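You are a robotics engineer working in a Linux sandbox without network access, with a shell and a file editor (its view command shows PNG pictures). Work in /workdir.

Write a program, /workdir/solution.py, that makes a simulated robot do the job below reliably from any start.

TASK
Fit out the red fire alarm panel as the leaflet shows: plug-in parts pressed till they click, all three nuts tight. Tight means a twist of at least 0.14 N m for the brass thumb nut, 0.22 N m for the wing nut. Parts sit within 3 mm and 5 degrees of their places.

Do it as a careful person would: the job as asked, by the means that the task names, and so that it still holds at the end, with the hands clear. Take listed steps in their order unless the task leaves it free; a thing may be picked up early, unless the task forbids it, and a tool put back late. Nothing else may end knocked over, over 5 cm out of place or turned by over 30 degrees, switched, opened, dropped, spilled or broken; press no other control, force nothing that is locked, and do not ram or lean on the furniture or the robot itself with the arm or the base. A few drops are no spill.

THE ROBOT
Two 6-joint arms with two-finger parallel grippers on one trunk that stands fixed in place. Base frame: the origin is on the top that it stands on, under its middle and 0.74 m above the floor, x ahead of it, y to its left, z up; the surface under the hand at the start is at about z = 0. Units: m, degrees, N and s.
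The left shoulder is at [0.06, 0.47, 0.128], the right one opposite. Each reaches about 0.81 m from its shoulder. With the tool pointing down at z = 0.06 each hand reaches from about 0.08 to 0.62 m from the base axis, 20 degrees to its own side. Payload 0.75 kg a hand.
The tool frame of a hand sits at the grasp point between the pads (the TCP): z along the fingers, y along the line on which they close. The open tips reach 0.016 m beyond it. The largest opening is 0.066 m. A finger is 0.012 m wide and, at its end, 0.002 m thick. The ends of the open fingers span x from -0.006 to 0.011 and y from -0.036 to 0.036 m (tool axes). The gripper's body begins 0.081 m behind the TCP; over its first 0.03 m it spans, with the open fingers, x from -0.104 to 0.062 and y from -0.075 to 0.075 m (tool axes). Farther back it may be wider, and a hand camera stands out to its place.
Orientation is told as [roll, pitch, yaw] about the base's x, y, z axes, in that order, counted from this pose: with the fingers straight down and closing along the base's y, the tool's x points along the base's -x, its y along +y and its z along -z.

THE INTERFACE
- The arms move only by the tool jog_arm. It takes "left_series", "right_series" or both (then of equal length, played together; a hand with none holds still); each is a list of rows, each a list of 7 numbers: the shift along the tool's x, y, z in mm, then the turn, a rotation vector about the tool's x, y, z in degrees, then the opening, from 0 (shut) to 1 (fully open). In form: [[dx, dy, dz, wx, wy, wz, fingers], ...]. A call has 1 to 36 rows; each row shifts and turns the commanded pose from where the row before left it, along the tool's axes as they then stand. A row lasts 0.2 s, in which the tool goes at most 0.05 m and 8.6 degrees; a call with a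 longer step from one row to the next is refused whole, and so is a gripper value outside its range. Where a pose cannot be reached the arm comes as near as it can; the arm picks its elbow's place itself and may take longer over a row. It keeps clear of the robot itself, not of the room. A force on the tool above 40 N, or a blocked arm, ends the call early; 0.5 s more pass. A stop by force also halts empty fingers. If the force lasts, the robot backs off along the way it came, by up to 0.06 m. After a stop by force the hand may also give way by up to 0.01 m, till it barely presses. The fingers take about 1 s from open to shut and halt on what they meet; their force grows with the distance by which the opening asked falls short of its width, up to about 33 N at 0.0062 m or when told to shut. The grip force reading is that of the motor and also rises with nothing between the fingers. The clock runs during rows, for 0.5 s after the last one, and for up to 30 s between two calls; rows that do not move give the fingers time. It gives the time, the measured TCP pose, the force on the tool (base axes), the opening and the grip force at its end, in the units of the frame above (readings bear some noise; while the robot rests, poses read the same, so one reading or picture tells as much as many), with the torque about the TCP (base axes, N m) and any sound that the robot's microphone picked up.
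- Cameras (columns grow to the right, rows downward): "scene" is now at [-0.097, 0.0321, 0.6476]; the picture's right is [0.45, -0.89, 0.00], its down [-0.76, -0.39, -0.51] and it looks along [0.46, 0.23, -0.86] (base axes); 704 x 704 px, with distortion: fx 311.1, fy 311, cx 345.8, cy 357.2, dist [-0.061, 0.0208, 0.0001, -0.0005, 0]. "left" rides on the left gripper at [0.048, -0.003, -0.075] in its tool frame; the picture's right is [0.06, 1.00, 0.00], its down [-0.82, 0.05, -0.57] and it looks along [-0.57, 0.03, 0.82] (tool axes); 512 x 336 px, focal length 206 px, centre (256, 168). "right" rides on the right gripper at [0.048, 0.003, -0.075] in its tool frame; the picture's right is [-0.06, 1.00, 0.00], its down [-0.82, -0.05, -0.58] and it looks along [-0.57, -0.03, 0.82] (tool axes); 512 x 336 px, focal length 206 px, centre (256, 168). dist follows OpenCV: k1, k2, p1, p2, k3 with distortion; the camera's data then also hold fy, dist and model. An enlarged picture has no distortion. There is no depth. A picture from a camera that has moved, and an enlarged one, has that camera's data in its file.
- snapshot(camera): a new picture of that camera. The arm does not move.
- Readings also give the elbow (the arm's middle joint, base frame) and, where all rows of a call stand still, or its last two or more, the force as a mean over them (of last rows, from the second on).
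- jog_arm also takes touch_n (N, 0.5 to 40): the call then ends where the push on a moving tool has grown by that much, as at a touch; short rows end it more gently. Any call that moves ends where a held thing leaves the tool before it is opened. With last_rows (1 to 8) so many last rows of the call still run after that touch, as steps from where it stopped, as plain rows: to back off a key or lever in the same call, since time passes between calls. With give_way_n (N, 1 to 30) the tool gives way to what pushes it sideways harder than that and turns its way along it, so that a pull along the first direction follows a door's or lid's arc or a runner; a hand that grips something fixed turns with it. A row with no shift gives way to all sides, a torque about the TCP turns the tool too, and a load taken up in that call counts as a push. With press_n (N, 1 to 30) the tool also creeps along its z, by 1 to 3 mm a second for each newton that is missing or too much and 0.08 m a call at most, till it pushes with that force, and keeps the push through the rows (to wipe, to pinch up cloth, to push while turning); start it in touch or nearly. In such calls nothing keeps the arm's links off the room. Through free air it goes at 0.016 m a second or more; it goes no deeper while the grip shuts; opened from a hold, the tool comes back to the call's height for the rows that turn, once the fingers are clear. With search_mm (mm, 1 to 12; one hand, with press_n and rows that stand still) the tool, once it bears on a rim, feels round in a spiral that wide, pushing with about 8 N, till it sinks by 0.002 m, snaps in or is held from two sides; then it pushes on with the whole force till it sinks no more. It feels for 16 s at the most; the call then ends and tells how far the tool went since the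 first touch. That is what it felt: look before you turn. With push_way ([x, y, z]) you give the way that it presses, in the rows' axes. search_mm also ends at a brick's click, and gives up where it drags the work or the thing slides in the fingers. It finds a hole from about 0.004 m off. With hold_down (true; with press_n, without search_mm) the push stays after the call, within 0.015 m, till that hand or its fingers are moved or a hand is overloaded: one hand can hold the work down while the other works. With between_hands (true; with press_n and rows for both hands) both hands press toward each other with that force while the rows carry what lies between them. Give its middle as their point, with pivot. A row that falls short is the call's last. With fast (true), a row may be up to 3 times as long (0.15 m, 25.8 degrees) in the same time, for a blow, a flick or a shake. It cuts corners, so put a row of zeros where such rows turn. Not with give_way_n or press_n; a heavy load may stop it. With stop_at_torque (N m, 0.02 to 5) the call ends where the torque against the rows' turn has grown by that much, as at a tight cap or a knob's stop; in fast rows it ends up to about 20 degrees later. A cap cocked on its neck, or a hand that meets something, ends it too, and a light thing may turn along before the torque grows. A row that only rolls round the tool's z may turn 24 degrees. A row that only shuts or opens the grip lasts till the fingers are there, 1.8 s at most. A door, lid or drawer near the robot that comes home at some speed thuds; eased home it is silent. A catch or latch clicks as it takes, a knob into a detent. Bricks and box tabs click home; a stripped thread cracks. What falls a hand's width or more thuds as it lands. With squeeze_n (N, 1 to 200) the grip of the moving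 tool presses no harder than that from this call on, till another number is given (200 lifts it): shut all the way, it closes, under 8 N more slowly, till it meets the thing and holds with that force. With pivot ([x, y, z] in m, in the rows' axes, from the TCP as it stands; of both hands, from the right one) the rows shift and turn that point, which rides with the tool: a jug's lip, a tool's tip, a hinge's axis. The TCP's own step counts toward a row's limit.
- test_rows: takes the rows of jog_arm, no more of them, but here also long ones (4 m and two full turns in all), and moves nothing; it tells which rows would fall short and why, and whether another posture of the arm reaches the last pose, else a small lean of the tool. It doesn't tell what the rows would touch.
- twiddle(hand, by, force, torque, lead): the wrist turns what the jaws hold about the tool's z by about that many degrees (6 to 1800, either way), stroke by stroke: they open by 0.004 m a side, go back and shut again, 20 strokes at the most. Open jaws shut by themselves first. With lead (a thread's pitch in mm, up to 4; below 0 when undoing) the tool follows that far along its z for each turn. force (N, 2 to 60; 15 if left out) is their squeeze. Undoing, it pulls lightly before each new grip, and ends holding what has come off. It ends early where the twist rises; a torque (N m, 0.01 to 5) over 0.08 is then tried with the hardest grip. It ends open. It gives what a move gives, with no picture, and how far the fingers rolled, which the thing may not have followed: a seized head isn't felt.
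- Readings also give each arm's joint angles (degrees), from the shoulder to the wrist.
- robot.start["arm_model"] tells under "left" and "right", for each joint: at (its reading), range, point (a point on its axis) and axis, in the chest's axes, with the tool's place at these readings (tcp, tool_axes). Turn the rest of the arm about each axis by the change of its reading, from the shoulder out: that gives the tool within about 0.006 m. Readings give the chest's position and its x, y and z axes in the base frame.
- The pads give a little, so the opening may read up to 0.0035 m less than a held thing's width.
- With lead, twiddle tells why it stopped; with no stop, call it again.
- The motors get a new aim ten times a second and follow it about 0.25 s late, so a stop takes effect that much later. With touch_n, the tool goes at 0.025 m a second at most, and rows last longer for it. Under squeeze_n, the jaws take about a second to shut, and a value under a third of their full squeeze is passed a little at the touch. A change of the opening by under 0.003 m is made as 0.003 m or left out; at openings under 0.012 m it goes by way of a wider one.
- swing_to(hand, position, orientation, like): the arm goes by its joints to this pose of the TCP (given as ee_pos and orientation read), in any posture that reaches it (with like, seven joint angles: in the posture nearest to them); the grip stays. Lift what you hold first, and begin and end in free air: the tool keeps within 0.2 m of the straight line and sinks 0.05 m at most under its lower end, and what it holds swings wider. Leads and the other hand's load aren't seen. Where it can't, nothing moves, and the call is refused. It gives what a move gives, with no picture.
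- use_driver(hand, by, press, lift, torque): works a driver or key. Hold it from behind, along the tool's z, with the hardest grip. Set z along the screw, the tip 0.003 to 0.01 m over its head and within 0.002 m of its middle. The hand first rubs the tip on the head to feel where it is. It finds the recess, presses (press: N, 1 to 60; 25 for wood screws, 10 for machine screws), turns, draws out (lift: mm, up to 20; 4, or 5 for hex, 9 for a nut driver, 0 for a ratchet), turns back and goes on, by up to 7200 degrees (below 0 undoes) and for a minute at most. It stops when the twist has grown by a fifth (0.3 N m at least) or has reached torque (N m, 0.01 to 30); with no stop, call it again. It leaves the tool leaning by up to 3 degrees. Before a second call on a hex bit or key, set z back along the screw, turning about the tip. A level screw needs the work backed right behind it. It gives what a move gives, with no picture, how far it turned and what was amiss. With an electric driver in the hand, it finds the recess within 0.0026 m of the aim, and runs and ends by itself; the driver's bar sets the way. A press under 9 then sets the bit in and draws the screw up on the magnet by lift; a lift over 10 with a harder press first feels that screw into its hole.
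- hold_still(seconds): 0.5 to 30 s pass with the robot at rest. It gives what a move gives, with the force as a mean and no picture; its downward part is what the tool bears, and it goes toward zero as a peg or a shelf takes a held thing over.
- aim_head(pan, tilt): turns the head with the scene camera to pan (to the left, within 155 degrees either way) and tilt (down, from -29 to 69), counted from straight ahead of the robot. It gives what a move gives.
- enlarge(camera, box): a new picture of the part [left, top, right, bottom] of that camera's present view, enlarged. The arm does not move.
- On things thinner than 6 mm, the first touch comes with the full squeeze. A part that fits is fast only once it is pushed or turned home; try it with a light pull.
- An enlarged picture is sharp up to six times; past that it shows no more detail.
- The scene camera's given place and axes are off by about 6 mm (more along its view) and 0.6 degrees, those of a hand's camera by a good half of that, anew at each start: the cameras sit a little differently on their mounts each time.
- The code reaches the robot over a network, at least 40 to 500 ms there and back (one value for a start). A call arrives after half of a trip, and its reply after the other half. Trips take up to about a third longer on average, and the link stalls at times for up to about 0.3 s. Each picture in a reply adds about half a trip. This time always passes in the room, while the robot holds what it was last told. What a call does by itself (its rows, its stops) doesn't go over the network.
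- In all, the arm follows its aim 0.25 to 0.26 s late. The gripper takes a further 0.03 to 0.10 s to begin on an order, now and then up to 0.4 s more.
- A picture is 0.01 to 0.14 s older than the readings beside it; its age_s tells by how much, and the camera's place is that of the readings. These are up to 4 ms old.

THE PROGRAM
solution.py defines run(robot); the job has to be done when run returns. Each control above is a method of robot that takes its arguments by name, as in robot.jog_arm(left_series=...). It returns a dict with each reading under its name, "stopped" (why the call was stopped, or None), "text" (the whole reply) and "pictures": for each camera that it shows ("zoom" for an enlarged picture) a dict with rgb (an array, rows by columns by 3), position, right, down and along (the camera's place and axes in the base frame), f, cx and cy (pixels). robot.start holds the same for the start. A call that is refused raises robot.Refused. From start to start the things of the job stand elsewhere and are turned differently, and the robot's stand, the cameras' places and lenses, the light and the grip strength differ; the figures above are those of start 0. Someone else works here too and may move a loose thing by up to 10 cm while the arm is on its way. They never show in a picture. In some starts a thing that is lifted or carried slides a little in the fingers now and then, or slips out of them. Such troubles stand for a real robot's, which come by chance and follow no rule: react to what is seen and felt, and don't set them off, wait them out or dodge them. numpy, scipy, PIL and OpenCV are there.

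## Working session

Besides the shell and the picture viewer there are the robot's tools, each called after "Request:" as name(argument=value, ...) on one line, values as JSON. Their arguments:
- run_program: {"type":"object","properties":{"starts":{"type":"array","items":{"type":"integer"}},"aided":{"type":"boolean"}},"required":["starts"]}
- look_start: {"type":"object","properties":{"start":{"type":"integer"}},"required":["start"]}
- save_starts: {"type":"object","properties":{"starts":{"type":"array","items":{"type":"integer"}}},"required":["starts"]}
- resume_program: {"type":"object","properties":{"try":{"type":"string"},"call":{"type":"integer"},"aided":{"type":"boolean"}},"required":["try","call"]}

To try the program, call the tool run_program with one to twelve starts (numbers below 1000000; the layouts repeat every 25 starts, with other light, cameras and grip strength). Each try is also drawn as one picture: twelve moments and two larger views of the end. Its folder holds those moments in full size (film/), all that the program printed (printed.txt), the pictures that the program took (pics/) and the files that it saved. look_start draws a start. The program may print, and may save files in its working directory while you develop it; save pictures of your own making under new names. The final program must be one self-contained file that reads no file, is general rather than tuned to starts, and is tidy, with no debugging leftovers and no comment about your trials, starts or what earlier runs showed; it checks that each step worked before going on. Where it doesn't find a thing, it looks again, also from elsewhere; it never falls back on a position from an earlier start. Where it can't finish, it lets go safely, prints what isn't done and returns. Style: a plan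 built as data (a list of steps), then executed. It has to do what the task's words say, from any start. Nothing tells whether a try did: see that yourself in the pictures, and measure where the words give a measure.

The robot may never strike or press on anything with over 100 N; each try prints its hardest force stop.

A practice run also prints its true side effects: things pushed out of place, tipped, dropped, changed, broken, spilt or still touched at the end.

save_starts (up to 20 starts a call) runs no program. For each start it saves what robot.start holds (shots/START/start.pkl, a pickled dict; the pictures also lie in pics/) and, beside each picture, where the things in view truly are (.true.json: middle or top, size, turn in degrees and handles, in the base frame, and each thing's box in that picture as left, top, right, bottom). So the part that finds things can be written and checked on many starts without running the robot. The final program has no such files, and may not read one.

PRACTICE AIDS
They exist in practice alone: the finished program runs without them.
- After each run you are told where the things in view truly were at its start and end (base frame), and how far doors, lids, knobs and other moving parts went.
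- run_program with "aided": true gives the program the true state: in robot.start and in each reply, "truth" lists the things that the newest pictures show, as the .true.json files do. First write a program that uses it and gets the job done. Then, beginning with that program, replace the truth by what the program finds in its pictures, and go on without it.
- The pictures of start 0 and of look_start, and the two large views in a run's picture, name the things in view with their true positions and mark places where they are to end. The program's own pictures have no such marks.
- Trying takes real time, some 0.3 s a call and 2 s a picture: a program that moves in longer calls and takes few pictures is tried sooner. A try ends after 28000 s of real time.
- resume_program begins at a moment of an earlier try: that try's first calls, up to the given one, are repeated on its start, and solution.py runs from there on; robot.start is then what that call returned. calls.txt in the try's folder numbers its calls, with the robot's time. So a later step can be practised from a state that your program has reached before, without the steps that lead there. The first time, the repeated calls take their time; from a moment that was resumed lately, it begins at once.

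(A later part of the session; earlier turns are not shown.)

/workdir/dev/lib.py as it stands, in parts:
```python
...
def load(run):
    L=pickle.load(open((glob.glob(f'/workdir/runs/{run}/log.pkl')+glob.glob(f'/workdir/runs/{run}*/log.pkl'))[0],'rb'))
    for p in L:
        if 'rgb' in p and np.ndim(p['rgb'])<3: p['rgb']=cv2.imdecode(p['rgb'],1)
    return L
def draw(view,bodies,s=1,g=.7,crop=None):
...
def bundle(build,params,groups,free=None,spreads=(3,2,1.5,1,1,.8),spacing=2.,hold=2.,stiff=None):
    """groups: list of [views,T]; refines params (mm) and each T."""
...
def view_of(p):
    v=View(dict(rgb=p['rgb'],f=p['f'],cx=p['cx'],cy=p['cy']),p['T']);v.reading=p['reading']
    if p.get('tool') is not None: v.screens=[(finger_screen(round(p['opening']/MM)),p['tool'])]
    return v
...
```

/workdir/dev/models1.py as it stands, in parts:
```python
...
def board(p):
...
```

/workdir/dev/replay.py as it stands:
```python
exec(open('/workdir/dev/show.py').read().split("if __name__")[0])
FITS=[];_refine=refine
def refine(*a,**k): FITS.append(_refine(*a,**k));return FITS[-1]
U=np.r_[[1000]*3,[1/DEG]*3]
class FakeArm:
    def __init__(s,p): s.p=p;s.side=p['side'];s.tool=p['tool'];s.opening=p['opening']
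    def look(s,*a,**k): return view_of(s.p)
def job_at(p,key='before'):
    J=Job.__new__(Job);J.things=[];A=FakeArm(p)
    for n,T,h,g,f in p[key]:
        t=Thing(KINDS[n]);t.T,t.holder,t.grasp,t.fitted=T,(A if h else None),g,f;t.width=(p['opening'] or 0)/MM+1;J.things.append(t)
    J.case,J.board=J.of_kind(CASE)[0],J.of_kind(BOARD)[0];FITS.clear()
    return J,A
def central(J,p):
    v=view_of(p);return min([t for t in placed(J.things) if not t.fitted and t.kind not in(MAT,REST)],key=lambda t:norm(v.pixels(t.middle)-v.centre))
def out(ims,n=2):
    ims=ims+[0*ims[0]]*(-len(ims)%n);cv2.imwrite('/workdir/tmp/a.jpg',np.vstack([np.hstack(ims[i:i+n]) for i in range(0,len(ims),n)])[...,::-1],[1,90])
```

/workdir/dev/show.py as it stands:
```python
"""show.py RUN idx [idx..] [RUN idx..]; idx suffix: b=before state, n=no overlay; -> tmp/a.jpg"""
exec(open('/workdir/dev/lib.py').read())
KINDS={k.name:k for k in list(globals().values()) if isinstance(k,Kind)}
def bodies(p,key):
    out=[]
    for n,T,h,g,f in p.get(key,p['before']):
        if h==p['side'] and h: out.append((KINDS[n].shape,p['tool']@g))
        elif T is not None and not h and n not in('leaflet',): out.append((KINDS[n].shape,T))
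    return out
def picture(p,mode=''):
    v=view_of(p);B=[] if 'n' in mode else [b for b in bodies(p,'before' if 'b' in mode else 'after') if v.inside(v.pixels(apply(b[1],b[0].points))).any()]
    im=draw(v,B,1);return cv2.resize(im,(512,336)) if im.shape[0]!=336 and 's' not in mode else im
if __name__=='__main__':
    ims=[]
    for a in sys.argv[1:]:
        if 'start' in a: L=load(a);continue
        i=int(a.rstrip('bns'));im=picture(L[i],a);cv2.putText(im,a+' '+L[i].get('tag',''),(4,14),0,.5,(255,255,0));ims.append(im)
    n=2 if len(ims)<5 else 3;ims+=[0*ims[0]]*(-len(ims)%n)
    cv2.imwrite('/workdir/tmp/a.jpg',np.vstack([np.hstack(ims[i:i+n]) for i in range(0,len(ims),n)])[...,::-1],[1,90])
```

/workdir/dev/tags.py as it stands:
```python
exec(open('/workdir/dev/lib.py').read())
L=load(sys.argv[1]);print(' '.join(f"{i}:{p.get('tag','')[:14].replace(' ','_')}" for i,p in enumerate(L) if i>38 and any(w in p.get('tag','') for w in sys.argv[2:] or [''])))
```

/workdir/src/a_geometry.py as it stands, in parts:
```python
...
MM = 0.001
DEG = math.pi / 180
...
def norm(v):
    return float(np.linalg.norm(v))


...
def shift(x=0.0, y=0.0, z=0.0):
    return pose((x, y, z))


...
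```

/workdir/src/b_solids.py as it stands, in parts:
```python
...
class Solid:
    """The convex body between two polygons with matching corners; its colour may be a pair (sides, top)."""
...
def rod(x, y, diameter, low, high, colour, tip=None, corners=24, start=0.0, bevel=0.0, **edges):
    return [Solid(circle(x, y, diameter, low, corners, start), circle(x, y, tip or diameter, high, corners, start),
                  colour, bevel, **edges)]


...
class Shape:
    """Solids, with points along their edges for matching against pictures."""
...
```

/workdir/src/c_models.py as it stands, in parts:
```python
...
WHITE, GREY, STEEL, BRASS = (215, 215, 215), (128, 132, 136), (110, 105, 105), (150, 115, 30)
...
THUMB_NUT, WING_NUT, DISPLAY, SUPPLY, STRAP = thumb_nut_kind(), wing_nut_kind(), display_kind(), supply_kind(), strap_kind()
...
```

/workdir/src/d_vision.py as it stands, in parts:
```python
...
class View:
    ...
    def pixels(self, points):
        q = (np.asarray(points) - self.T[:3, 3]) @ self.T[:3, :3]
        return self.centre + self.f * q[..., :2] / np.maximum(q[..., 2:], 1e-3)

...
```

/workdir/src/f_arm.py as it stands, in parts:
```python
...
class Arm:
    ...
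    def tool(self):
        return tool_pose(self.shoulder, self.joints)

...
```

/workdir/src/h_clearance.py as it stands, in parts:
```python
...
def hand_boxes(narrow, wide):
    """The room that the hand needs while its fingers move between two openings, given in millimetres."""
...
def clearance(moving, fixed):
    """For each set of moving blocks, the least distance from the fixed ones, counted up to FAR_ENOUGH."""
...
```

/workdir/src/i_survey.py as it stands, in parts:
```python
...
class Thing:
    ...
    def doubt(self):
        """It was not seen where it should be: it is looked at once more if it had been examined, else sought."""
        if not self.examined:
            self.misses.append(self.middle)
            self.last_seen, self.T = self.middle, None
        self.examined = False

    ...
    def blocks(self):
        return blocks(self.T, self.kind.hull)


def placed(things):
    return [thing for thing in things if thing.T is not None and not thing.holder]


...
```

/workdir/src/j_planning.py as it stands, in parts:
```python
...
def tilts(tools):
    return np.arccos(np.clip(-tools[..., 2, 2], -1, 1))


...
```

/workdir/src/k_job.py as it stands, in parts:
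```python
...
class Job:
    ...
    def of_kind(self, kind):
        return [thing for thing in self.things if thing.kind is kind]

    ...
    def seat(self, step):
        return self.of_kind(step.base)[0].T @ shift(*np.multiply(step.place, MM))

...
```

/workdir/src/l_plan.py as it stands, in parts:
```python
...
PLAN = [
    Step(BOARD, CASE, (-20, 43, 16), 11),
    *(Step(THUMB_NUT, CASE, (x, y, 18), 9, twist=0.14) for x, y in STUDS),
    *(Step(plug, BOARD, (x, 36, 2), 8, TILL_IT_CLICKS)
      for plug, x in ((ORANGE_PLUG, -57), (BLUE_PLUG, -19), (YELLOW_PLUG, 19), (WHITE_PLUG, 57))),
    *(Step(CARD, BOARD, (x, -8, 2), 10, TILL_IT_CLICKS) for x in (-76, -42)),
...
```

View /workdir/tmp/a.jpg

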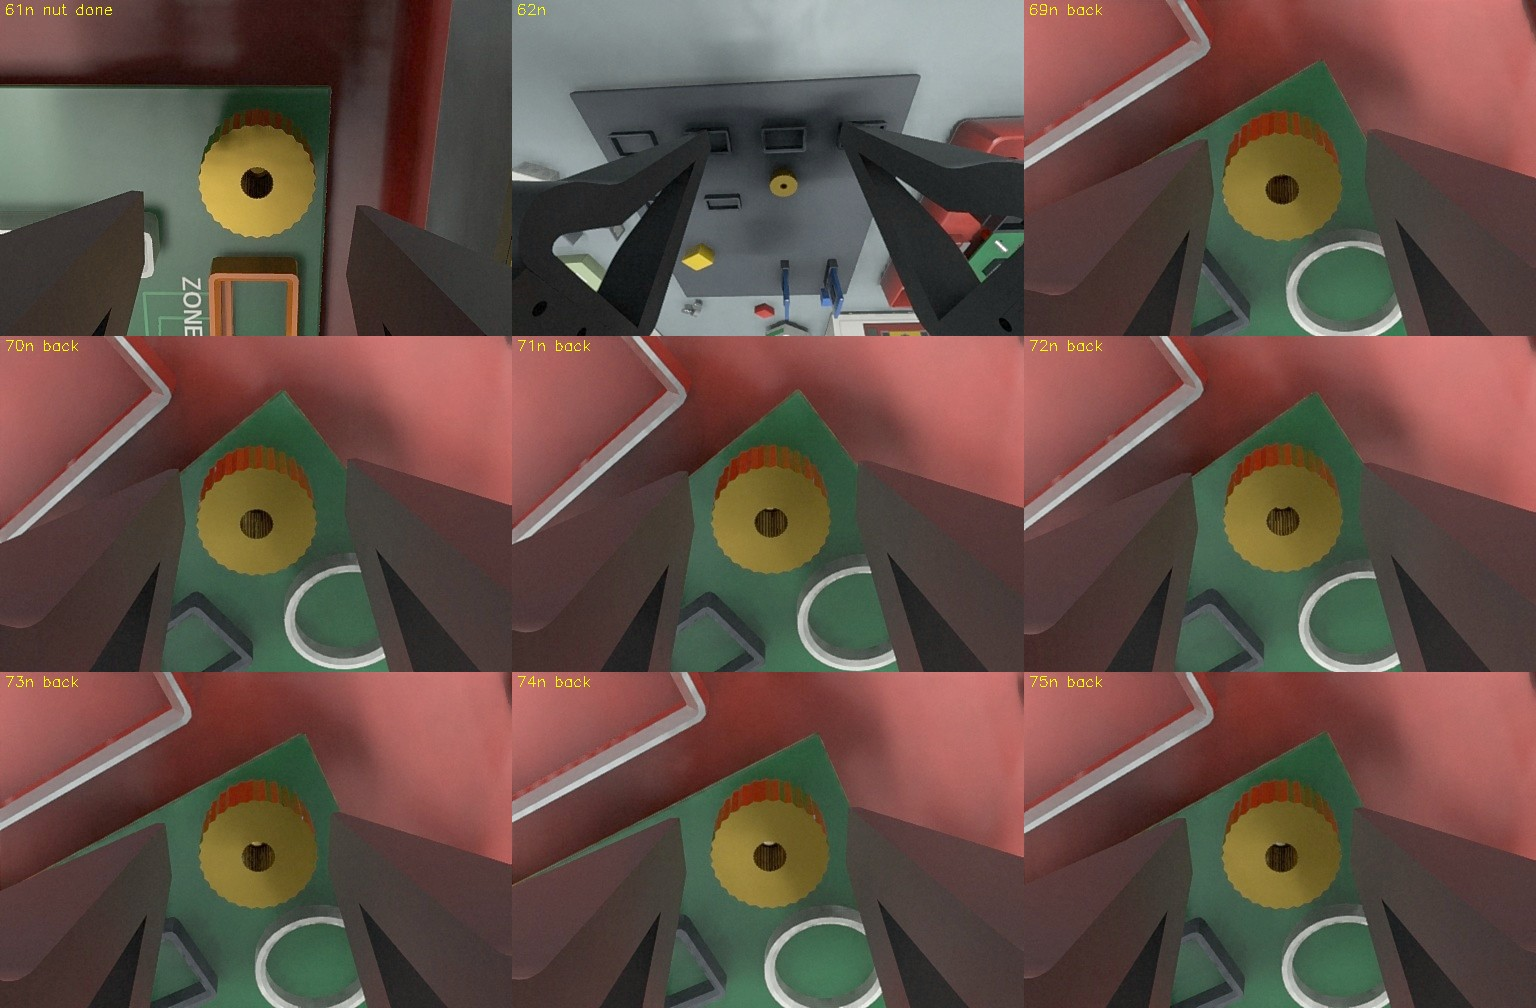

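```bash
cd /workdir && cat > tmp/r2.py <<'E'
exec(open('/workdir/dev/replay.py').read())
for k in (4,5,6,7):
  L=load(f'015_start{k}');s=''
  for i,p in enumerate(L):
    if p.get('tag') in('back','tw','nut done'):
        J,A=job_at(p);v=view_of(p)
        seats=[J.seat(PLAN[j]) for j in(1,2)];seat=min(seats,key=lambda T:norm(v.pixels(T[:3,3])-v.centre))
        K=doubt((.001,.001,.003),(DEG,DEG,.1))
        f=max((refine([v],THUMB_NUT.shape,shift(z=z*MM)@seat,K,[J.board.body],(6,3,1.5,1)) for z in(0,2,4)),key=lambda f:f.score)
        s+=f" {p['tag'][0]}{(f.T[2,3]-seat[2,3])*1000:.1f}"+('' if f.score>.6 else '?')
  print(k,s)
E
python3 tmp/r2.py; for k in 5 7; do grep "stroke" runs/015_start$k/trace.txt | grep -v clock | head -5 | cut -c1-420; done
```

```text
4  t1.1? n3.8 b4.5 b4.1 b3.7 b3.5 b3.1 b3.3 b3.6 b3.3 b3.1 b3.4 b3.2 b3.2 b3.0 b3.3 n3.7
5  b3.9 b3.4 b3.1 b2.7 n4.8?
6  t2.7? n4.4 b5.1 b4.8 b4.3 b4.0 b3.4 b3.2 b3.0? b2.7 b2.0 b1.7 b1.0 b0.7 b0.3 n0.8
7  t4.2 n3.9 b4.0 b3.5 b3.1 b2.4 b2.0 b2.2 b2.2 b2.0 b1.7 b2.1 b1.9 b2.1 b2.0 b1.5 n2.1
  stroke 0 0.08/0.2/4.0 0.07/0.4/3.8 0.07/0.5/3.8 0.08/0.1/3.7 0.07/0.4/3.7 0.09/0.1/3.6 0.09/0.2/3.7 0.07/0.2/3.7 0.06/0.2/3.6 0.02/0.4/3.5 0.03/0.7/3.4 0.03/0.9/3.4 0.00/0.8/3.4 -0.02/-0.1/3.2 0.01/0.6/3.2 0.0173 []
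  stroke 1 0.08/0.4/0.9 0.08/0.4/1.0 0.05/0.5/0.7 0.05/0.6/0.8 0.09/0.1/0.9 0.05/0.3/0.9 0.06/0.5/0.8 0.08/0.5/0.8 -0.00/0.4/0.9 0.08/0.5/0.8 0.04/0.4/0.8 0.08/0.9/0.6 0.02/0.7/0.4 0.07/0.5/0.4 -0.04/0.4/0.3 -0.03/0.5/0.6 0.0173 []
  stroke 2 0.06/0.6/0.4 0.04/0.6/0.1 0.04/0.3/0.1 0.04/0.4/0.1 0.05/0.6/-0.1 0.13/0.6/0.0 -0.03/0.3/0.0 0.06/0.4/-0.1 -0.01/0.2/-0.3 -0.02/0.6/-0.3 -0.01/0.2/-0.3 0.02/0.0/-0.5 -0.07/0.1/-0.4 0.0173 []
  stroke 3 0.01/0.5/-0.1 0.07/0.3/-0.3 0.08/0.5/-0.4 0.10/0.4/-0.5 0.04/0.4/-0.4 0.12/0.3/-0.2 0.11/0.4/-0.3 0.01/0.1/-0.4 0.09/0.6/-0.6 0.09/0.6/-0.6 0.04/0.3/-0.5 0.08/0.6/-0.7 0.03/0.1/-0.7 0.02/0.4/-0.9 0.02/0.8/-0.9 0.02/0.7/-1.0 -0.00/0.5/-0.9 0.017 []
  stroke 4 -0.00/0.2/-9.2 0.05/0.2/-8.8 0.10/0.6/-7.7 0.04/0.5/-7.5 0.04/0.3/-7.6 0.06/0.4/-7.5 0.06/0.8/-7.5 0.10/0.8/-7.5 0.05/0.5/-7.6 0.08/0.7/-7.7 0.04/1.0/-7.1 0.08/0.9/-6.9 0.08/0.8/-6.7 -0.07/0.5/-6.5 -0.04/0.2/-6.3 0.43/4.8/-5.6 0.0 []
  stroke 0 0.04/0.2/3.9 0.13/0.4/3.8 0.04/0.3/3.7 0.03/0.2/3.8 0.12/0.6/3.6 0.13/0.8/3.6 0.14/0.6/3.6 0.13/0.6/3.6 0.01/0.5/3.6 -0.02/0.5/3.6 -0.01/0.3/3.7 0.02/0.3/3.7 0.0176 []
  stroke 1 0.13/0.5/3.1 0.10/0.3/3.2 0.03/0.1/3.1 0.15/0.1/2.9 0.12/0.6/3.1 0.10/0.4/3.1 0.05/0.4/3.1 0.09/0.1/3.0 0.15/0.8/3.0 0.14/0.4/3.0 0.13/0.5/2.9 0.07/0.5/3.0 0.14/0.6/2.7 0.14/0.3/2.6 0.16/0.1/2.6 0.10/0.5/2.6 0.09/0.3/2.7 0.07/0.4/2.7 -0.02/0.5/2.6 0.01/0.5/2.6 0.03/0.3/2.5 0.04/0.2/2.5 0.02/0.3/2.5 0.10/0.5/2.7 0.0176 []
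  stroke 2 0.16/-0.2/0.1 0.12/0.0/0.1 0.10/-0.0/0.1 0.14/0.0/0.1 0.11/0.3/0.1 0.15/0.2/0.0 0.14/0.2/0.1 0.14/0.3/0.1 0.13/0.2/0.0 0.14/0.4/-0.0 0.05/0.4/0.2 0.12/0.0/0.3 0.14/0.2/0.2 0.10/0.2/0.2 0.07/-0.2/0.3 0.11/0.1/0.2 0.12/0.3/0.1 0.13/0.2/0.1 0.13/0.2/0.1 0.10/0.3/0.1 0.11/0.1/-0.0 0.05/0.1/-0.0 0.08/-0.4/-0.1 0.02/-0.3/-0.2 -0.05/-0.0/-0.1 0.03/-0.1/-0.3 -0.02/0.1/-0.4 0.09/0.4/-0.4 0.0176 []
  stroke 3 0.06/0.6/-1.1 0.16/0.3/-1.3 0.11/0.4/-1.2 0.03/-0.1/-1.3 0.06/0.5/-1.2 0.03/0.2/-1.3 0.10/0.1/-1.2 0.09/0.2/-1.1 0.15/0.5/-1.4 0.12/0.3/-1.3 0.08/0.4/-1.2 0.11/0.3/-1.2 0.11/0.3/-1.2 0.10/0.6/-1.2 0.13/0.6/-1.2 0.08/0.7/-1.3 0.02/0.1/-1.3 0.00/0.4/-1.5 0.04/0.4/-1.6 0.03/0.7/-1.6 0.02/0.2/-1.6 0.13/0.6/-1.7 0.0176 []
  stroke 4 0.11/0.4/2.3 0.07/0.5/2.4 0.08/0.5/2.3 0.08/0.5/2.3 0.08/0.5/2.2 0.11/0.5/2.2 0.09/0.2/2.2 0.06/0.1/2.1 0.13/0.5/2.2 0.03/0.2/2.2 0.11/0.4/2.1 -0.04/0.1/2.1 0.10/0.5/2.1 0.00/0.5/2.1 0.07/0.6/1.8 0.03/0.5/2.1 -0.01/0.5/1.8 0.10/0.5/1.7 0.0176 []
```

```bash
cd /workdir && for k in 6 7; do sed -n '/STEP 19/,$p' runs/015_start$k/trace.txt | cut -c1-190 | head -24; done
```

```text
STEP 19 wing nut
 route wing nut rr cost 6.8 w=36 cpu 33
   728s l n=17 d=[-45.6 462.9 186. ] err=[ 1.5 -0.8  0.5  0.1 -0.2 -0.2] F=[8.9 1.  7.3]   
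 * examine
   731s r n=15 d=[  86.1   25.8 -234.8] err=[-0.8 -0.8 -2.3 -0.1  0.4 -0.1] F=[ 0.9 -1.   5.3]   
  sight #103 [0.25, 0.39, 0.39, 0.45, 0.44, 0.42, 0.46, 0.31, 0.2] [-4.2  4.4  3.2  3.8  3.6  1.4] at [ 305.6 -416.    11.2] low 2.2
 route wing nut rrr cost 11.0 w=8 cpu 35
 * pick
   735s r n=3 d=[-23.6  55.7   3.8] err=[-0.1  0.4  1.6  0.1 -0.3  0.1] F=[10.  -0.1 -2.3]   
  sight #104 [0.44, 0.43, 0.45] [ 0.9 -2.3  2.5 -2.2 -3.  -1. ] at [ 306.5 -418.3   13.6] low 5.3
   736s r n=4 d=[ -0.1  -1.7 -28.6] err=[-0.3  0.2 -1.4  0.1  0.6 -0. ] F=[ 2.4 -0.3  5.4]   
  sight #105 [0.51, 0.51, 0.51] [-0.3 -0.3  0.7 -2.9  1.5  1.4] at [ 306.3 -418.6   14.3] low 6.8
   737s r n=1 d=[1.3 0.4 1.8] err=[ 0.4  0.5 -0.8 -0.   0.1 -0.1] F=[-8.2 -1.3 -2.3]   
   739s r n=3 d=[ -0.9  -0.2 -11.9] err=[-0.1  0.  -0.2  0.  -0.2 -0. ] F=[2.1 0.9 7.2]   
   grip 0 -> 7.5 30.9 moved [-0.2 -0.1 -0.2  0.   0.   0. ] 
   742s r n=5 d=[-0.  -0.2 41.1] err=[-0.  -0.2  1.1  0.1 -0.4 -0.1] F=[ 0.7 -0.5 -9.1]   
  held #106 [0.46, 0.48, 0.45, 0.44, 0.41] 40 [ 0.8  0.2 -0.4  1.6  1.7 -1. ] o=7.5
 route wing nut rrr cost 9.5 w=8 cpu 36
 * set_down
   746s r n=13 d=[-146.4  253.7  -10.6] err=[ 0.  -1.4 -1.4 -0.3 -0.1 -0.1] F=[-1.4 -9.9 -0.8]   
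  held #107 [0.57, 0.49, 0.5, 0.57, 0.52] 41 [-0.2  0.4  0.4  0.4  1.1 -0.2] o=7.5
   748s r n=4 d=[  0.    3.1 -30.5] err=[-0.4  1.2  1.6  0.1  0.1 -0.1] F=[-1.4  1.5  5.7]   
   750s r n=3 d=[ 1.4 -0.3 -6.3] err=[ 1.   0.9  3.8  0.5 -0.2  0.1] F=[-1.1  1.6 14.7]   
   grip 15 -> 15.5 0.2 moved [-0.2 -0.4 -3.4 -0.3  0.1  0.1] 
STEP 19 wing nut
 route wing nut ll cost 7.6 w=36 cpu 37
 * examine
   901s l n=12 d=[ -79.9 -431.2  -44.3] err=[-0.   0.6  5.9 -0.3  0.  -0.2] F=[-4.8 23.9 -1.6]   
  sight #109 [0.56, 0.56, 0.56, 0.48] [-1.2  1.3  0.7 -2.   0.9 -0.9] at [ 187.5 -202.6    8.1] low 0.6
 route wing nut ll cost 7.8 w=36 cpu 38
 * pick
   905s l n=6 d=[ -1.4 -19.4 -27.5] err=[-0.5  0.1 -6.9  0.7  0.1 -0. ] F=[  5.6 -21.9  -4.6]   
  sight #110 [0.52, 0.52, 0.52, 0.46] [ 0.5  0.4 -0.9 -0.  -0.2  0.3] at [ 188.  -202.2    7.2] low -0.3
   906s l n=3 d=[  1.7  -0.3 -10.5] err=[ 0.9 -0.6  6.2 -0.1  0.   0. ] F=[ 1.2 -3.6  4.6]   
  sight #111 [0.51, 0.51, 0.51, 0.47] [ 0.1  0.5  0.2  2.5 -0.7  0. ] at [ 188.  -201.7    7.4] low -0.1
   908s l n=1 d=[ 1.1  1.5 -4.5] err=[ 1.   0.8  0.8 -0.6  0.1 -0.1] F=[-5.1 19.4  1.8]   
   909s l n=1 d=[-1.4 -1.2 -0.9] err=[ 0.6 -0.2 -0.1  0.1 -0.2  0.2] F=[-5.1 20.4  1.3]   
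   910s l n=3 d=[ -1.1  -0.  -16.4] err=[-0.4 -0.2  0.8 -0.1 -0.2 -0.2] F=[-1.3  1.6  4.2]   
   grip 0 -> 0.0 22.6 moved [ 0.2  0.2 -1.5 -0.2  0.   0.1] 
   914s l n=5 d=[ 0.   1.4 31.8] err=[ 0.   1.4 -8.2  0.6  0.   0. ] F=[-1.2  1.2 -8.6]   
TROUBLE the wing nut is not in the fingers
 * recover
   915s l n=1 d=[ 0.2 -0.7  1.4] err=[ 0.2 -0.7  1.4 -0.2 -0.2 -0.1] F=[ 1.9 -3.3  0.1]   
   917s l n=5 d=[-0.8  0.8 21.9] err=[-0.8  0.8 -8.1  0.8  0.1 -0.3] F=[-1.2  1.2 -7.8]   
 * survey
   923s l n=23 d=[ 51.7 684.8 226.2] err=[ 0.7 -1.1  0.6 -0.2 -0.1 -0.3] F=[ 7.6 -0.3  6.3]   
 survey #122 missing []
 route wing nut rll cost 10.1 w=8 cpu 46
```

```bash
cd /workdir && python3 dev/show.py 015_start6 103 104 105n 106n 107 015_start7 109 110n 111 111n
```

```text
(no output)
```

View /workdir/tmp/a.jpg

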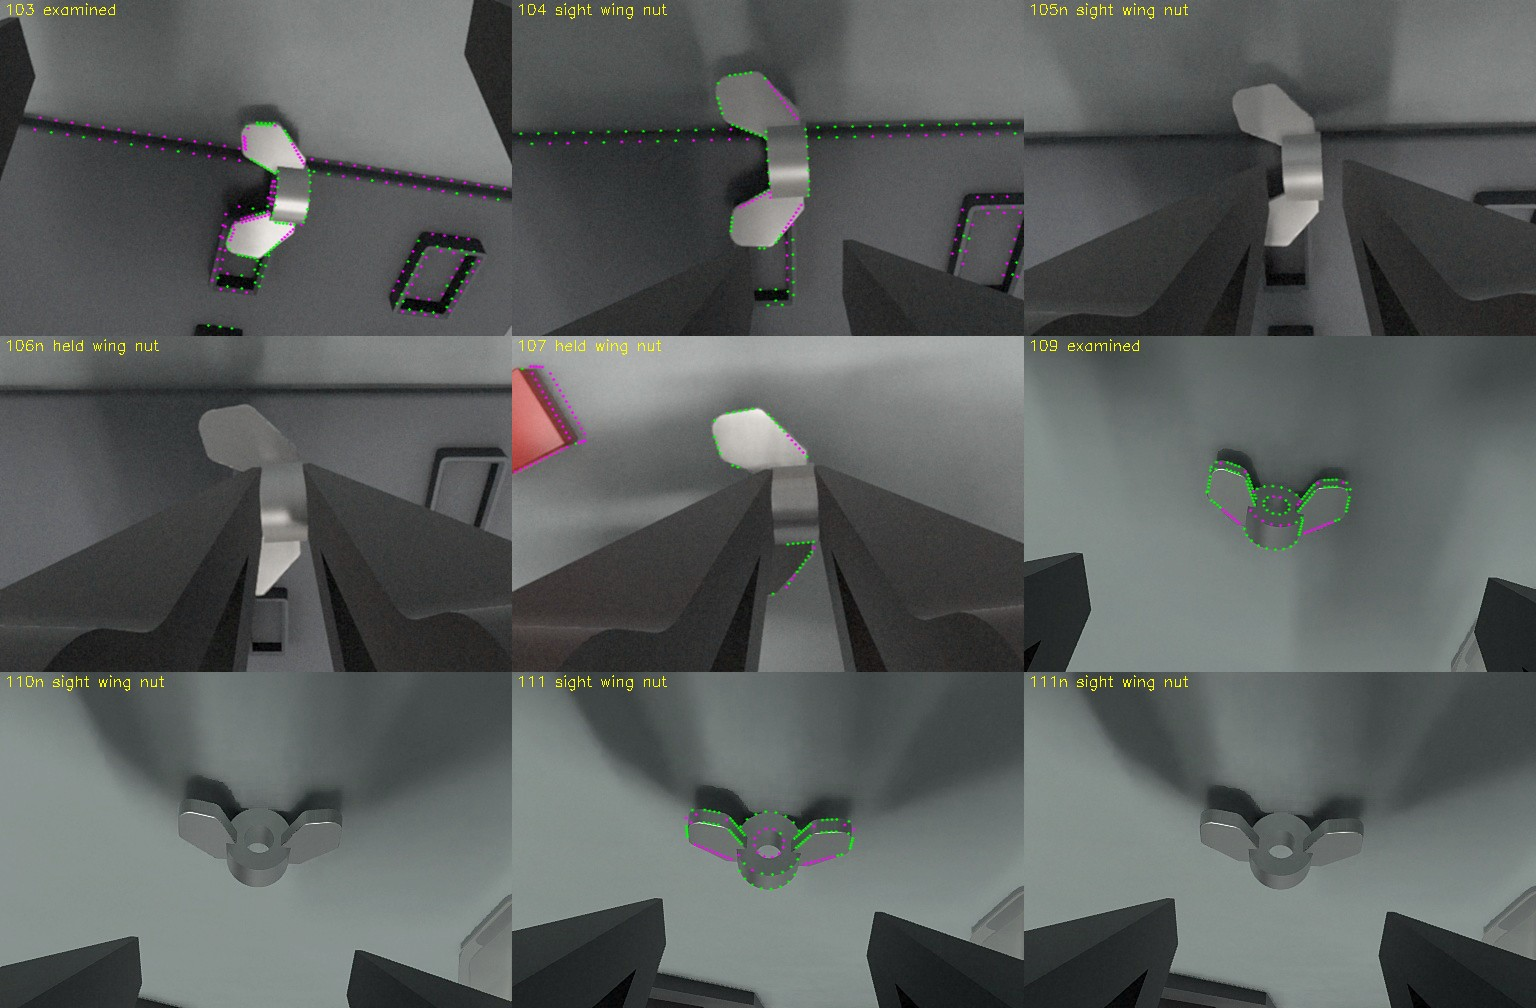

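```bash
cd /workdir && sed -n '/STEP 0/,/TROUBLE/p' runs/015_start4/trace.txt | cut -c1-150 | tail -10; echo; sed -n '/STEP 18/,/TROUBLE/p' runs/015_start5/trace.txt | cut -c1-150 | tail -13; echo;  sed -n '/STEP 1 /,/TROUBLE/p' runs/015_start5/trace.txt | cut -c1-150 | tail -7; echo; sed -n '/STEP 17/,/TROUBLE/p' runs/015_start5/trace.txt | cut -c1-150 | tail -16; echo; sed -n '/STEP 17/,/STEP 18/p' runs/015_start7/trace.txt | cut -c1-150 | tail -16
```

```text
 route circuit board l cost 1.6 w=20 cpu 25
 * pick
   124s l n=4 d=[-86.6  -4.9 -27.9] err=[ 1.1 -0.4 -0.2 -0.4 -0.3 -0.3] F=[  3.5 -10.3   0.3]   
  sight #42 [0.67, 0.67, 0.67] [ 0.2 -0.7 -0.2 -0.5 -0.   0.1] at [ 74.1 235.4  23.8] low 1.4
   126s l n=3 d=[ -1.5   0.1 -19.2] err=[-0.6  0.3 -0.8  0.4 -0.2 -0.2] F=[1.3 0.  6. ]   
  sight #43 [0.66] [ 0.1  0.2 -0.2  0.  -0.1 -0. ] at [ 74.1 235.6  23.6] low 1.0
   128s l n=4 d=[ -0.3   0.8 -20.7] err=[-1.   0.9  0.4 -0.   0.2  0.2] F=[-0.6 -1.3  6.2]   
   129s l n=1 d=[ 0.   0.5 -1.3] err=[-0.9  1.4 -0.8  0.2  0.1  0.2] F=[ 1.8 -3.7  3.1]   
   130s l n=1 d=[-0.   0.7 -0.1] err=[-1.   2.1 -1.   0.1  0.1  0.2] F=[-0.4  5.8 -3. ]   
TROUBLE the fingers did not get round the circuit board

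 route strap r cost 2.8 w=33 cpu 62
 * pick
   672s r n=13 d=[ 62.6 -24.8 -24.8] err=[ 1.2 -1.2  2.9 -0.  -0.1  0.1] F=[-24.1 -20.4  -3.9]   
  sight #116 [0.84, 0.84, 0.84, 0.75] [ 0.3  1.   1.5  0.1  0.1 -0. ] at [503.1 -63.8   7.7] low 1.5
   675s r n=4 d=[  0.7   3.3 -31.8] err=[ 1.6  1.  -2.1  0.  -0.1 -0.3] F=[9.2 6.8 4.8]   
  sight #117 [0.79, 0.71] [ 0.2  0.3  0.6  0.1 -0.1 -0. ] at [503.3 -63.5   8.3] low 1.9
   677s r n=1 d=[0.3 0.6 5.1] err=[ 1.7  1.4  2.6  0.3 -0.4  0. ] F=[-19.  -17.7  -2.8]   
   678s r n=1 d=[-0.9  0.4  1.1] err=[ 0.8  1.8  3.7  0.5 -0.2  0.1] F=[-17.9 -16.5  -1.5]   
   678s r n=1 d=[ 0.2  0.3 -0. ] err=[ 1.   2.1  3.7  0.4 -0.3  0.1] F=[-12.2 -11.1  -0.1]   
   680s r n=3 d=[ 4.3  1.1 -8.6] err=[ 5.3  3.2  6.8  0.9 -0.9  0. ] F=[14.3 14.7  3.2]   
   681s r n=1 d=[ 0.  -0.  -0.1] err=[ 5.4  3.3  6.7  0.9 -0.9  0. ] F=[24.3 20.1  5.5]   
   682s r n=1 d=[-0.   0.   0.1] err=[ 5.4  3.3  6.8  0.9 -0.9  0. ] F=[22.6 19.3  3.5]   
TROUBLE the fingers did not get round the strap

   208s r n=4 d=[ -1.2   2.1 -34.9] err=[ 0.5 -0.6  1.4 -0.1  0.2 -0.1] F=[0.6 0.  4.1]   
   209s r n=3 d=[ 0.   1.6 -6.6] err=[ 0.5  1.   3.3  0.2  0.1 -0.3] F=[0.1 4.9 5.6]   
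   grip 27 -> 27.5 0.1 moved [-0.2 -0.2 -1.2 -0.1  0.   0.1] 
   213s r n=5 d=[ 0.8  1.6 33.1] err=[ 0.8  1.6 -6.9 -0.8 -0.1 -0. ] F=[-0.6 -3.  -9. ]   
 route thumb nut l cost 0.7 w=20.0 cpu 30
   214s r n=28 d=[-14.7 -62.   30.9] err=[ -80.6  502.1 -215.9  -43.9    7.2  159.3] F=[-0.7 22.1 -0.6]   
TROUBLE the right arm was stopped: None

 * insert
   568s l n=13 d=[-189.5 -205.8    5. ] err=[13.6  8.6 -6.9  0.7 -0.9  0.1] F=[ 18.8 -23.5   1.5]   
  held #99 [0.72] 52 [-1.5 -0.  -0.4  0.1  0.6  1.1] o=24.8
  panel #99 0.71 178 [-0.6 -0.4  0.3 -0.  -0.  -0.3]
   570s l n=3 d=[ -0.   -1.1 -11.6] err=[14.3  5.5  0.5  0.6 -1.  -0.6] F=[ 23.  -25.2   1.6]   
  held #100 [0.54, 0.75, 0.73, 0.63, 0.64] 52 [ 1.2  0.3  0.5 -0.1  0.9  0.4] o=24.8
  panel #100 0.67 424 [ 0.1  0.1  0.1  0.1  0.  -0. ]
   572s l n=1 d=[-0.3 -0.  -0.1] err=[14.1  5.5 -0.2  0.7 -1.3 -1. ] F=[ 25.3 -25.6  -0.5]   
   572s l n=1 d=[ 0. -0.  0.] err=[14.1  5.6 -0.2  0.5 -1.  -0.9] F=[ 25.2 -24.8  -1.2]   
   574s l n=1 d=[-0.2 -0.   0. ] err=[13.9  5.6 -0.1  0.4 -0.9 -0.8] F=[ 23.8 -22.8  -1.2]   
   574s l n=1 d=[-0.5  0.1 -0.1] err=[13.4  5.7 -0.2  0.3 -1.  -0.8] F=[ 25.7 -27.3   0.1]   
   576s l n=1 d=[0.  0.1 0.1] err=[13.5  5.7 -0.1  0.3 -1.  -0.8] F=[ 26.7 -28.1  -0.2]   
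  held #101 [0.62] 56 [-1.9 -0.1 -0.2  0.2 -0.1  0.5] o=24.8
  panel #101 0.64 413 [-0.3  0.2  0.1  0.1 -0.   0. ]
   578s l n=1 d=[-0.7  1.3 -0.2] err=[13.1  5.1 -0.2 -0.2 -0.9 -1. ] F=[  5.2 -11.5   2.6]  stopped in row 1 (left hand): the force on the tool passed
TROUBLE the left arm was stopped: stopped in row 1 (left hand): the force on the tool passed its limit at 40 N (the readings are from after the stop);

  panel #99 0.7 200 [ 0.1 -0.3 -0.  -0.  -0.1  0.1]
   850s l n=1 d=[ 0.5  2.9 -0.8] err=[ 0.5  0.7 -0.9 -0.1 -0.   0.2] F=[ 3.8 -1.8 -0.3]   
   851s l n=1 d=[-1.  -0.2 -0.3] err=[-0.6  0.7 -1.3  0.1  0.  -0. ] F=[-7.4  8.8 -5.2]   
   852s l n=1 d=[ 0.2 -0.1  0.8] err=[-0.4  0.6 -0.4  0.1  0.1 -0. ] F=[-7.5  7.6 -6.2]   
   853s l n=1 d=[ 0.1 -0.1  0.2] err=[-0.4  0.6 -0.3  0.2  0.1 -0. ] F=[-7.2  7.7 -5.6]   
   854s l n=1 d=[ 0.1 -0.1 -0.2] err=[-0.3  0.6 -0.6  0.1  0.2  0.1] F=[-6.1  9.  -6.1]   
  held #100 [0.67] 58 [-0.4  0.   0.4 -0.   0.2  0.1] o=24.5
  panel #100 0.69 238 [ 0.   0.3  0.   0.  -0.1  0.1]
   855s l n=1 d=[ 0.5 -0.4  1. ] err=[-0.1 -0.3  0.7  0.  -0.  -0.1] F=[-7.1  7.7 -5.1]   
   857s l n=3 d=[ 0.4 -1.8 -4.8] err=[ 0.6 -2.5  3.4 -0.4 -0.2 -0.2] F=[-0.8 -4.5 10.5]   
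   858s l n=1 d=[ 0.  -1.2 -2.3] err=[ 0.  -1.2  1.1 -0.3  0.  -0.1] F=[-1.1 -4.4 12. ] push=3  
   860s l n=1 d=[ 0.1 -0.1 -0.2] err=[ 0.1 -0.1  5.9  0.  -0.1  0. ] F=[-3.6 -1.4 30.8] push=4  
   861s l n=1 d=[-0.1  0.   0.3] err=[-0.1  0.   0.3  0.  -0.1  0.1] F=[-0.1  0.1 -1.7]   
   grip 32 -> 31.7 0.0 moved [ 0.8  0.1 -0.1 -0.  -0.1 -0.1] 
   864s l n=5 d=[ 0.4  0.3 41.4] err=[ 0.4  0.3  1.4 -0.1 -0.3 -0.2] F=[ 0.2 -0.4 -8.1]   
STEP 18 strap
```

```bash
cd /workdir && ls runs/015_start5 | head; grep -n "21[3-5]\.[0-9]" runs/015_start5/calls.txt | cut -c1-400 | head -5; for k in 4 5 6 7; do python3 dev/tags.py 015_start$k wing; done; cat > tmp/r3.py <<'E'
exec(open('/workdir/dev/replay.py').read())
L=load('015_start5');p=L[117];J,A=job_at(p,'after');t=J.of_kind(STRAP)[0]
print('tool',A.tool[:3,3],'tilt',tilts(A.tool)/DEG,A.tool[:3,1],A.tool[:3,2])
for dz in(0,-5,-8,-12):
  print(dz,[(o.kind.name,round(float(g)*1000,1)) for o in placed(J.things) if (g:=clearance(blocks((shift(z=dz*MM)@A.tool)[None],hand_boxes(40,40)),o.blocks)[0])<.012])
out([picture(L[i],'') for i in(115,116,117,118)])
E
python3 tmp/r3.py
```

```text
calls.txt
film
film.png
log.pkl
pics
printed.txt
solution.py
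trace.txt
124:124 214.4 s jog_arm
125:125 215.4 s jog_arm
111:sight_wing_nut 112:sight_wing_nut 113:held_wing_nut 114:held_wing_nut 115:sight_wing_nut 116:sight_wing_nut 129:sight_wing_nut 130:sight_wing_nut 131:held_wing_nut 132:held_wing_nut 133:sight_wing_nut 134:sight_wing_nut 147:sight_wing_nut 148:sight_wing_nut 149:held_wing_nut 150:held_wing_nut 151:sight_wing_nut 152:sight_wing_nut
126:sight_wing_nut 127:sight_wing_nut 128:held_wing_nut 129:held_wing_nut 130:sight_wing_nut 131:sight_wing_nut
104:sight_wing_nut 105:sight_wing_nut 106:held_wing_nut 107:held_wing_nut 111:sight_wing_nut 112:sight_wing_nut 126:sight_wing_nut 127:sight_wing_nut 128:held_wing_nut 129:held_wing_nut 133:sight_wing_nut 134:sight_wing_nut
110:sight_wing_nut 111:sight_wing_nut 125:sight_wing_nut 126:sight_wing_nut 127:held_wing_nut 128:held_wing_nut 132:sight_wing_nut 133:sight_wing_nut 134:held_wing_nut 135:held_wing_nut 139:sight_wing_nut 140:sight_wing_nut 141:held_wing_nut 142:held_wing_nut 143:sight_wing_nut 144:sight_wing_nut
tool [ 0.505 -0.095  0.031] tilt 0.21097674472021424 [1.    0.006 0.003] [ 0.003  0.003 -1.   ]
0 [('leaflet', 3.2), ('strap', 2.2)]
-5 [('leaflet', 1.9), ('strap', 2.3)]
-8 [('leaflet', 1.9), ('strap', 2.3)]
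-12 [('case', 9.8), ('leaflet', 1.9), ('strap', 2.3)]
```

View /workdir/tmp/a.jpg

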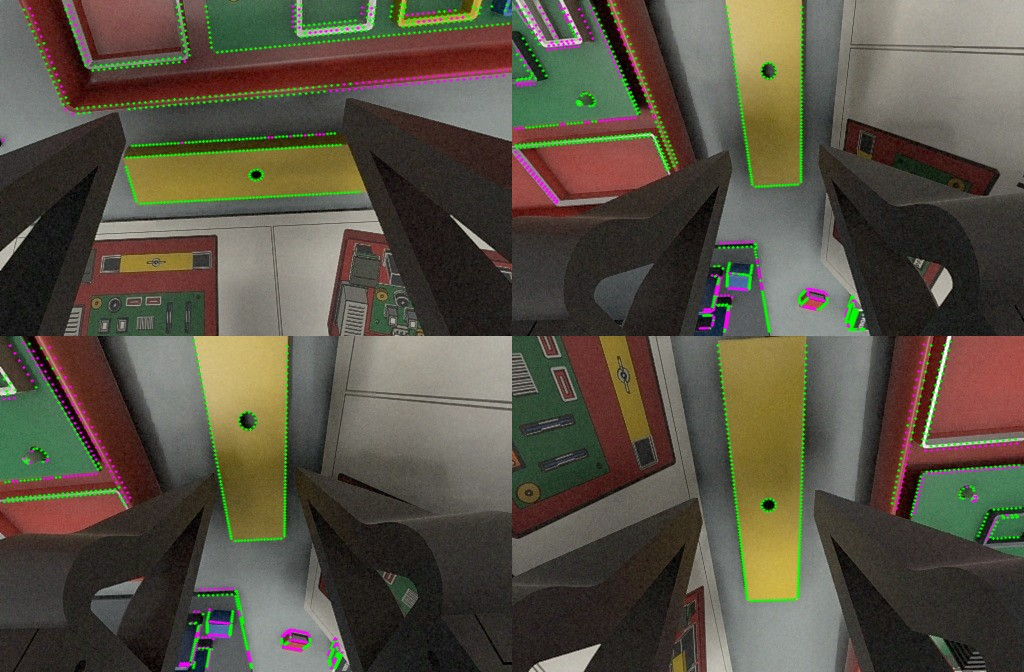

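```bash
cd /workdir && cat > tmp/r4.py <<'E'
exec(open('/workdir/dev/replay.py').read())
def build(p):
    s=rod(0,0,p['d'],0,p['h'],STEEL,corners=20)+rod(0,0,p['hole'],-.02,p['h']+.02,(40,40,40),corners=12,sides=False)
    wing=[(p[f'x{i}'],p[f'z{i}']) for i in range(7)]
    s+=[Solid(*([(side*x,y,z) for x,z in wing] for y in(-p['t']/2,p['t']/2)),STEEL,.5) for side in(-1,1)]
    return s
P=dict(d=15,h=8.2,hole=6.5,t=4)
for i,(x,z) in enumerate(((6.5,.5),(17.6,9.5),(17.6,16.2),(15.5,18),(9.5,16.9),(5,8.2),(5,3))): P[f'x{i}']=x;P[f'z{i}']=z
G=[];VV=[]
for k,sets in ((4,[(111,112),(129,130),(147,148)]),(5,[(126,127)]),(6,[(104,105),(126,127)]),(7,[(109,110,111),(125,126),(132,133),(139,140)])):
    L=load(f'015_start{k}')
    for s in sets:
        J,A=job_at(L[s[-1]],'after');t=J.of_kind(WING_NUT)[0]
        print(k,s,'mid',t.middle*1000,'x,y,z up',t.T[2,:3])
        for i in s: G.append([[view_of(L[i])],t.T])
free=[k for k in P if k not in('x6','z6','x5','d','x0')]
bundle(build,P,G,free,spreads=(6,4,3,2,1.5,1.2,1),spacing=1.,hold=.5,stiff=doubt(.003,.05))
sh=Shape(build(P),1.)
print([round(refine(g[0],sh,g[1],doubt(.002,.05)).score,2) for g in G])
ims=[]
for g in G[1::2][:10]: ims+=[draw(g[0][0],[(sh,g[1])],2,crop=380)]
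out(ims,4)
E
python3 tmp/r4.py
```

```text
4 (111, 112) mid [ 512.234 -424.207    7.5  ] x,y,z up [-0.001  1.    -0.001]
4 (129, 130) mid [ 174.565 -212.245    8.781] x,y,z up [-0.248  0.969 -0.014]
4 (147, 148) mid [ 151.759 -158.901    9.056] x,y,z up [0.326 0.922 0.208]
5 (126, 127) mid [ 348.476 -425.317    7.708] x,y,z up [-0.001  1.     0.   ]
6 (104, 105) mid [ 306.279 -418.625   14.316] x,y,z up [0.339 0.941 0.003]
6 (126, 127) mid [ 164.168 -170.141    4.79 ] x,y,z up [-0.01   0.879 -0.477]
7 (109, 110, 111) mid [ 188.016 -201.75     7.411] x,y,z up [ 0.     1.    -0.005]
7 (125, 126) mid [ 193.226 -216.862   11.277] x,y,z up [ 0.245  0.969 -0.038]
7 (132, 133) mid [278.034   0.735  13.977] x,y,z up [ 0.27   0.963 -0.014]
7 (139, 140) mid [280.336   0.172  14.367] x,y,z up [ 0.248  0.969 -0.013]
h=8.08 hole=6.76(0.12) t=3.16 z0=-1.95(0.08) x1=17.85(0.09) z1=8.87(0.09) x2=17.06(0.11) z2=15.94(0.31) x3=15.55(0.14) z3=18.58(0.13) x4=8.90 z4=17.10(0.13) z5=8.31(0.13)
[0.71, 0.72, 0.69, 0.63, 0.67, 0.74, 0.66, 0.66, 0.73, 0.71, 0.47, 0.37, 0.68, 0.7, 0.69, 0.69, 0.7, 0.74, 0.77, 0.77, 0.76]
```

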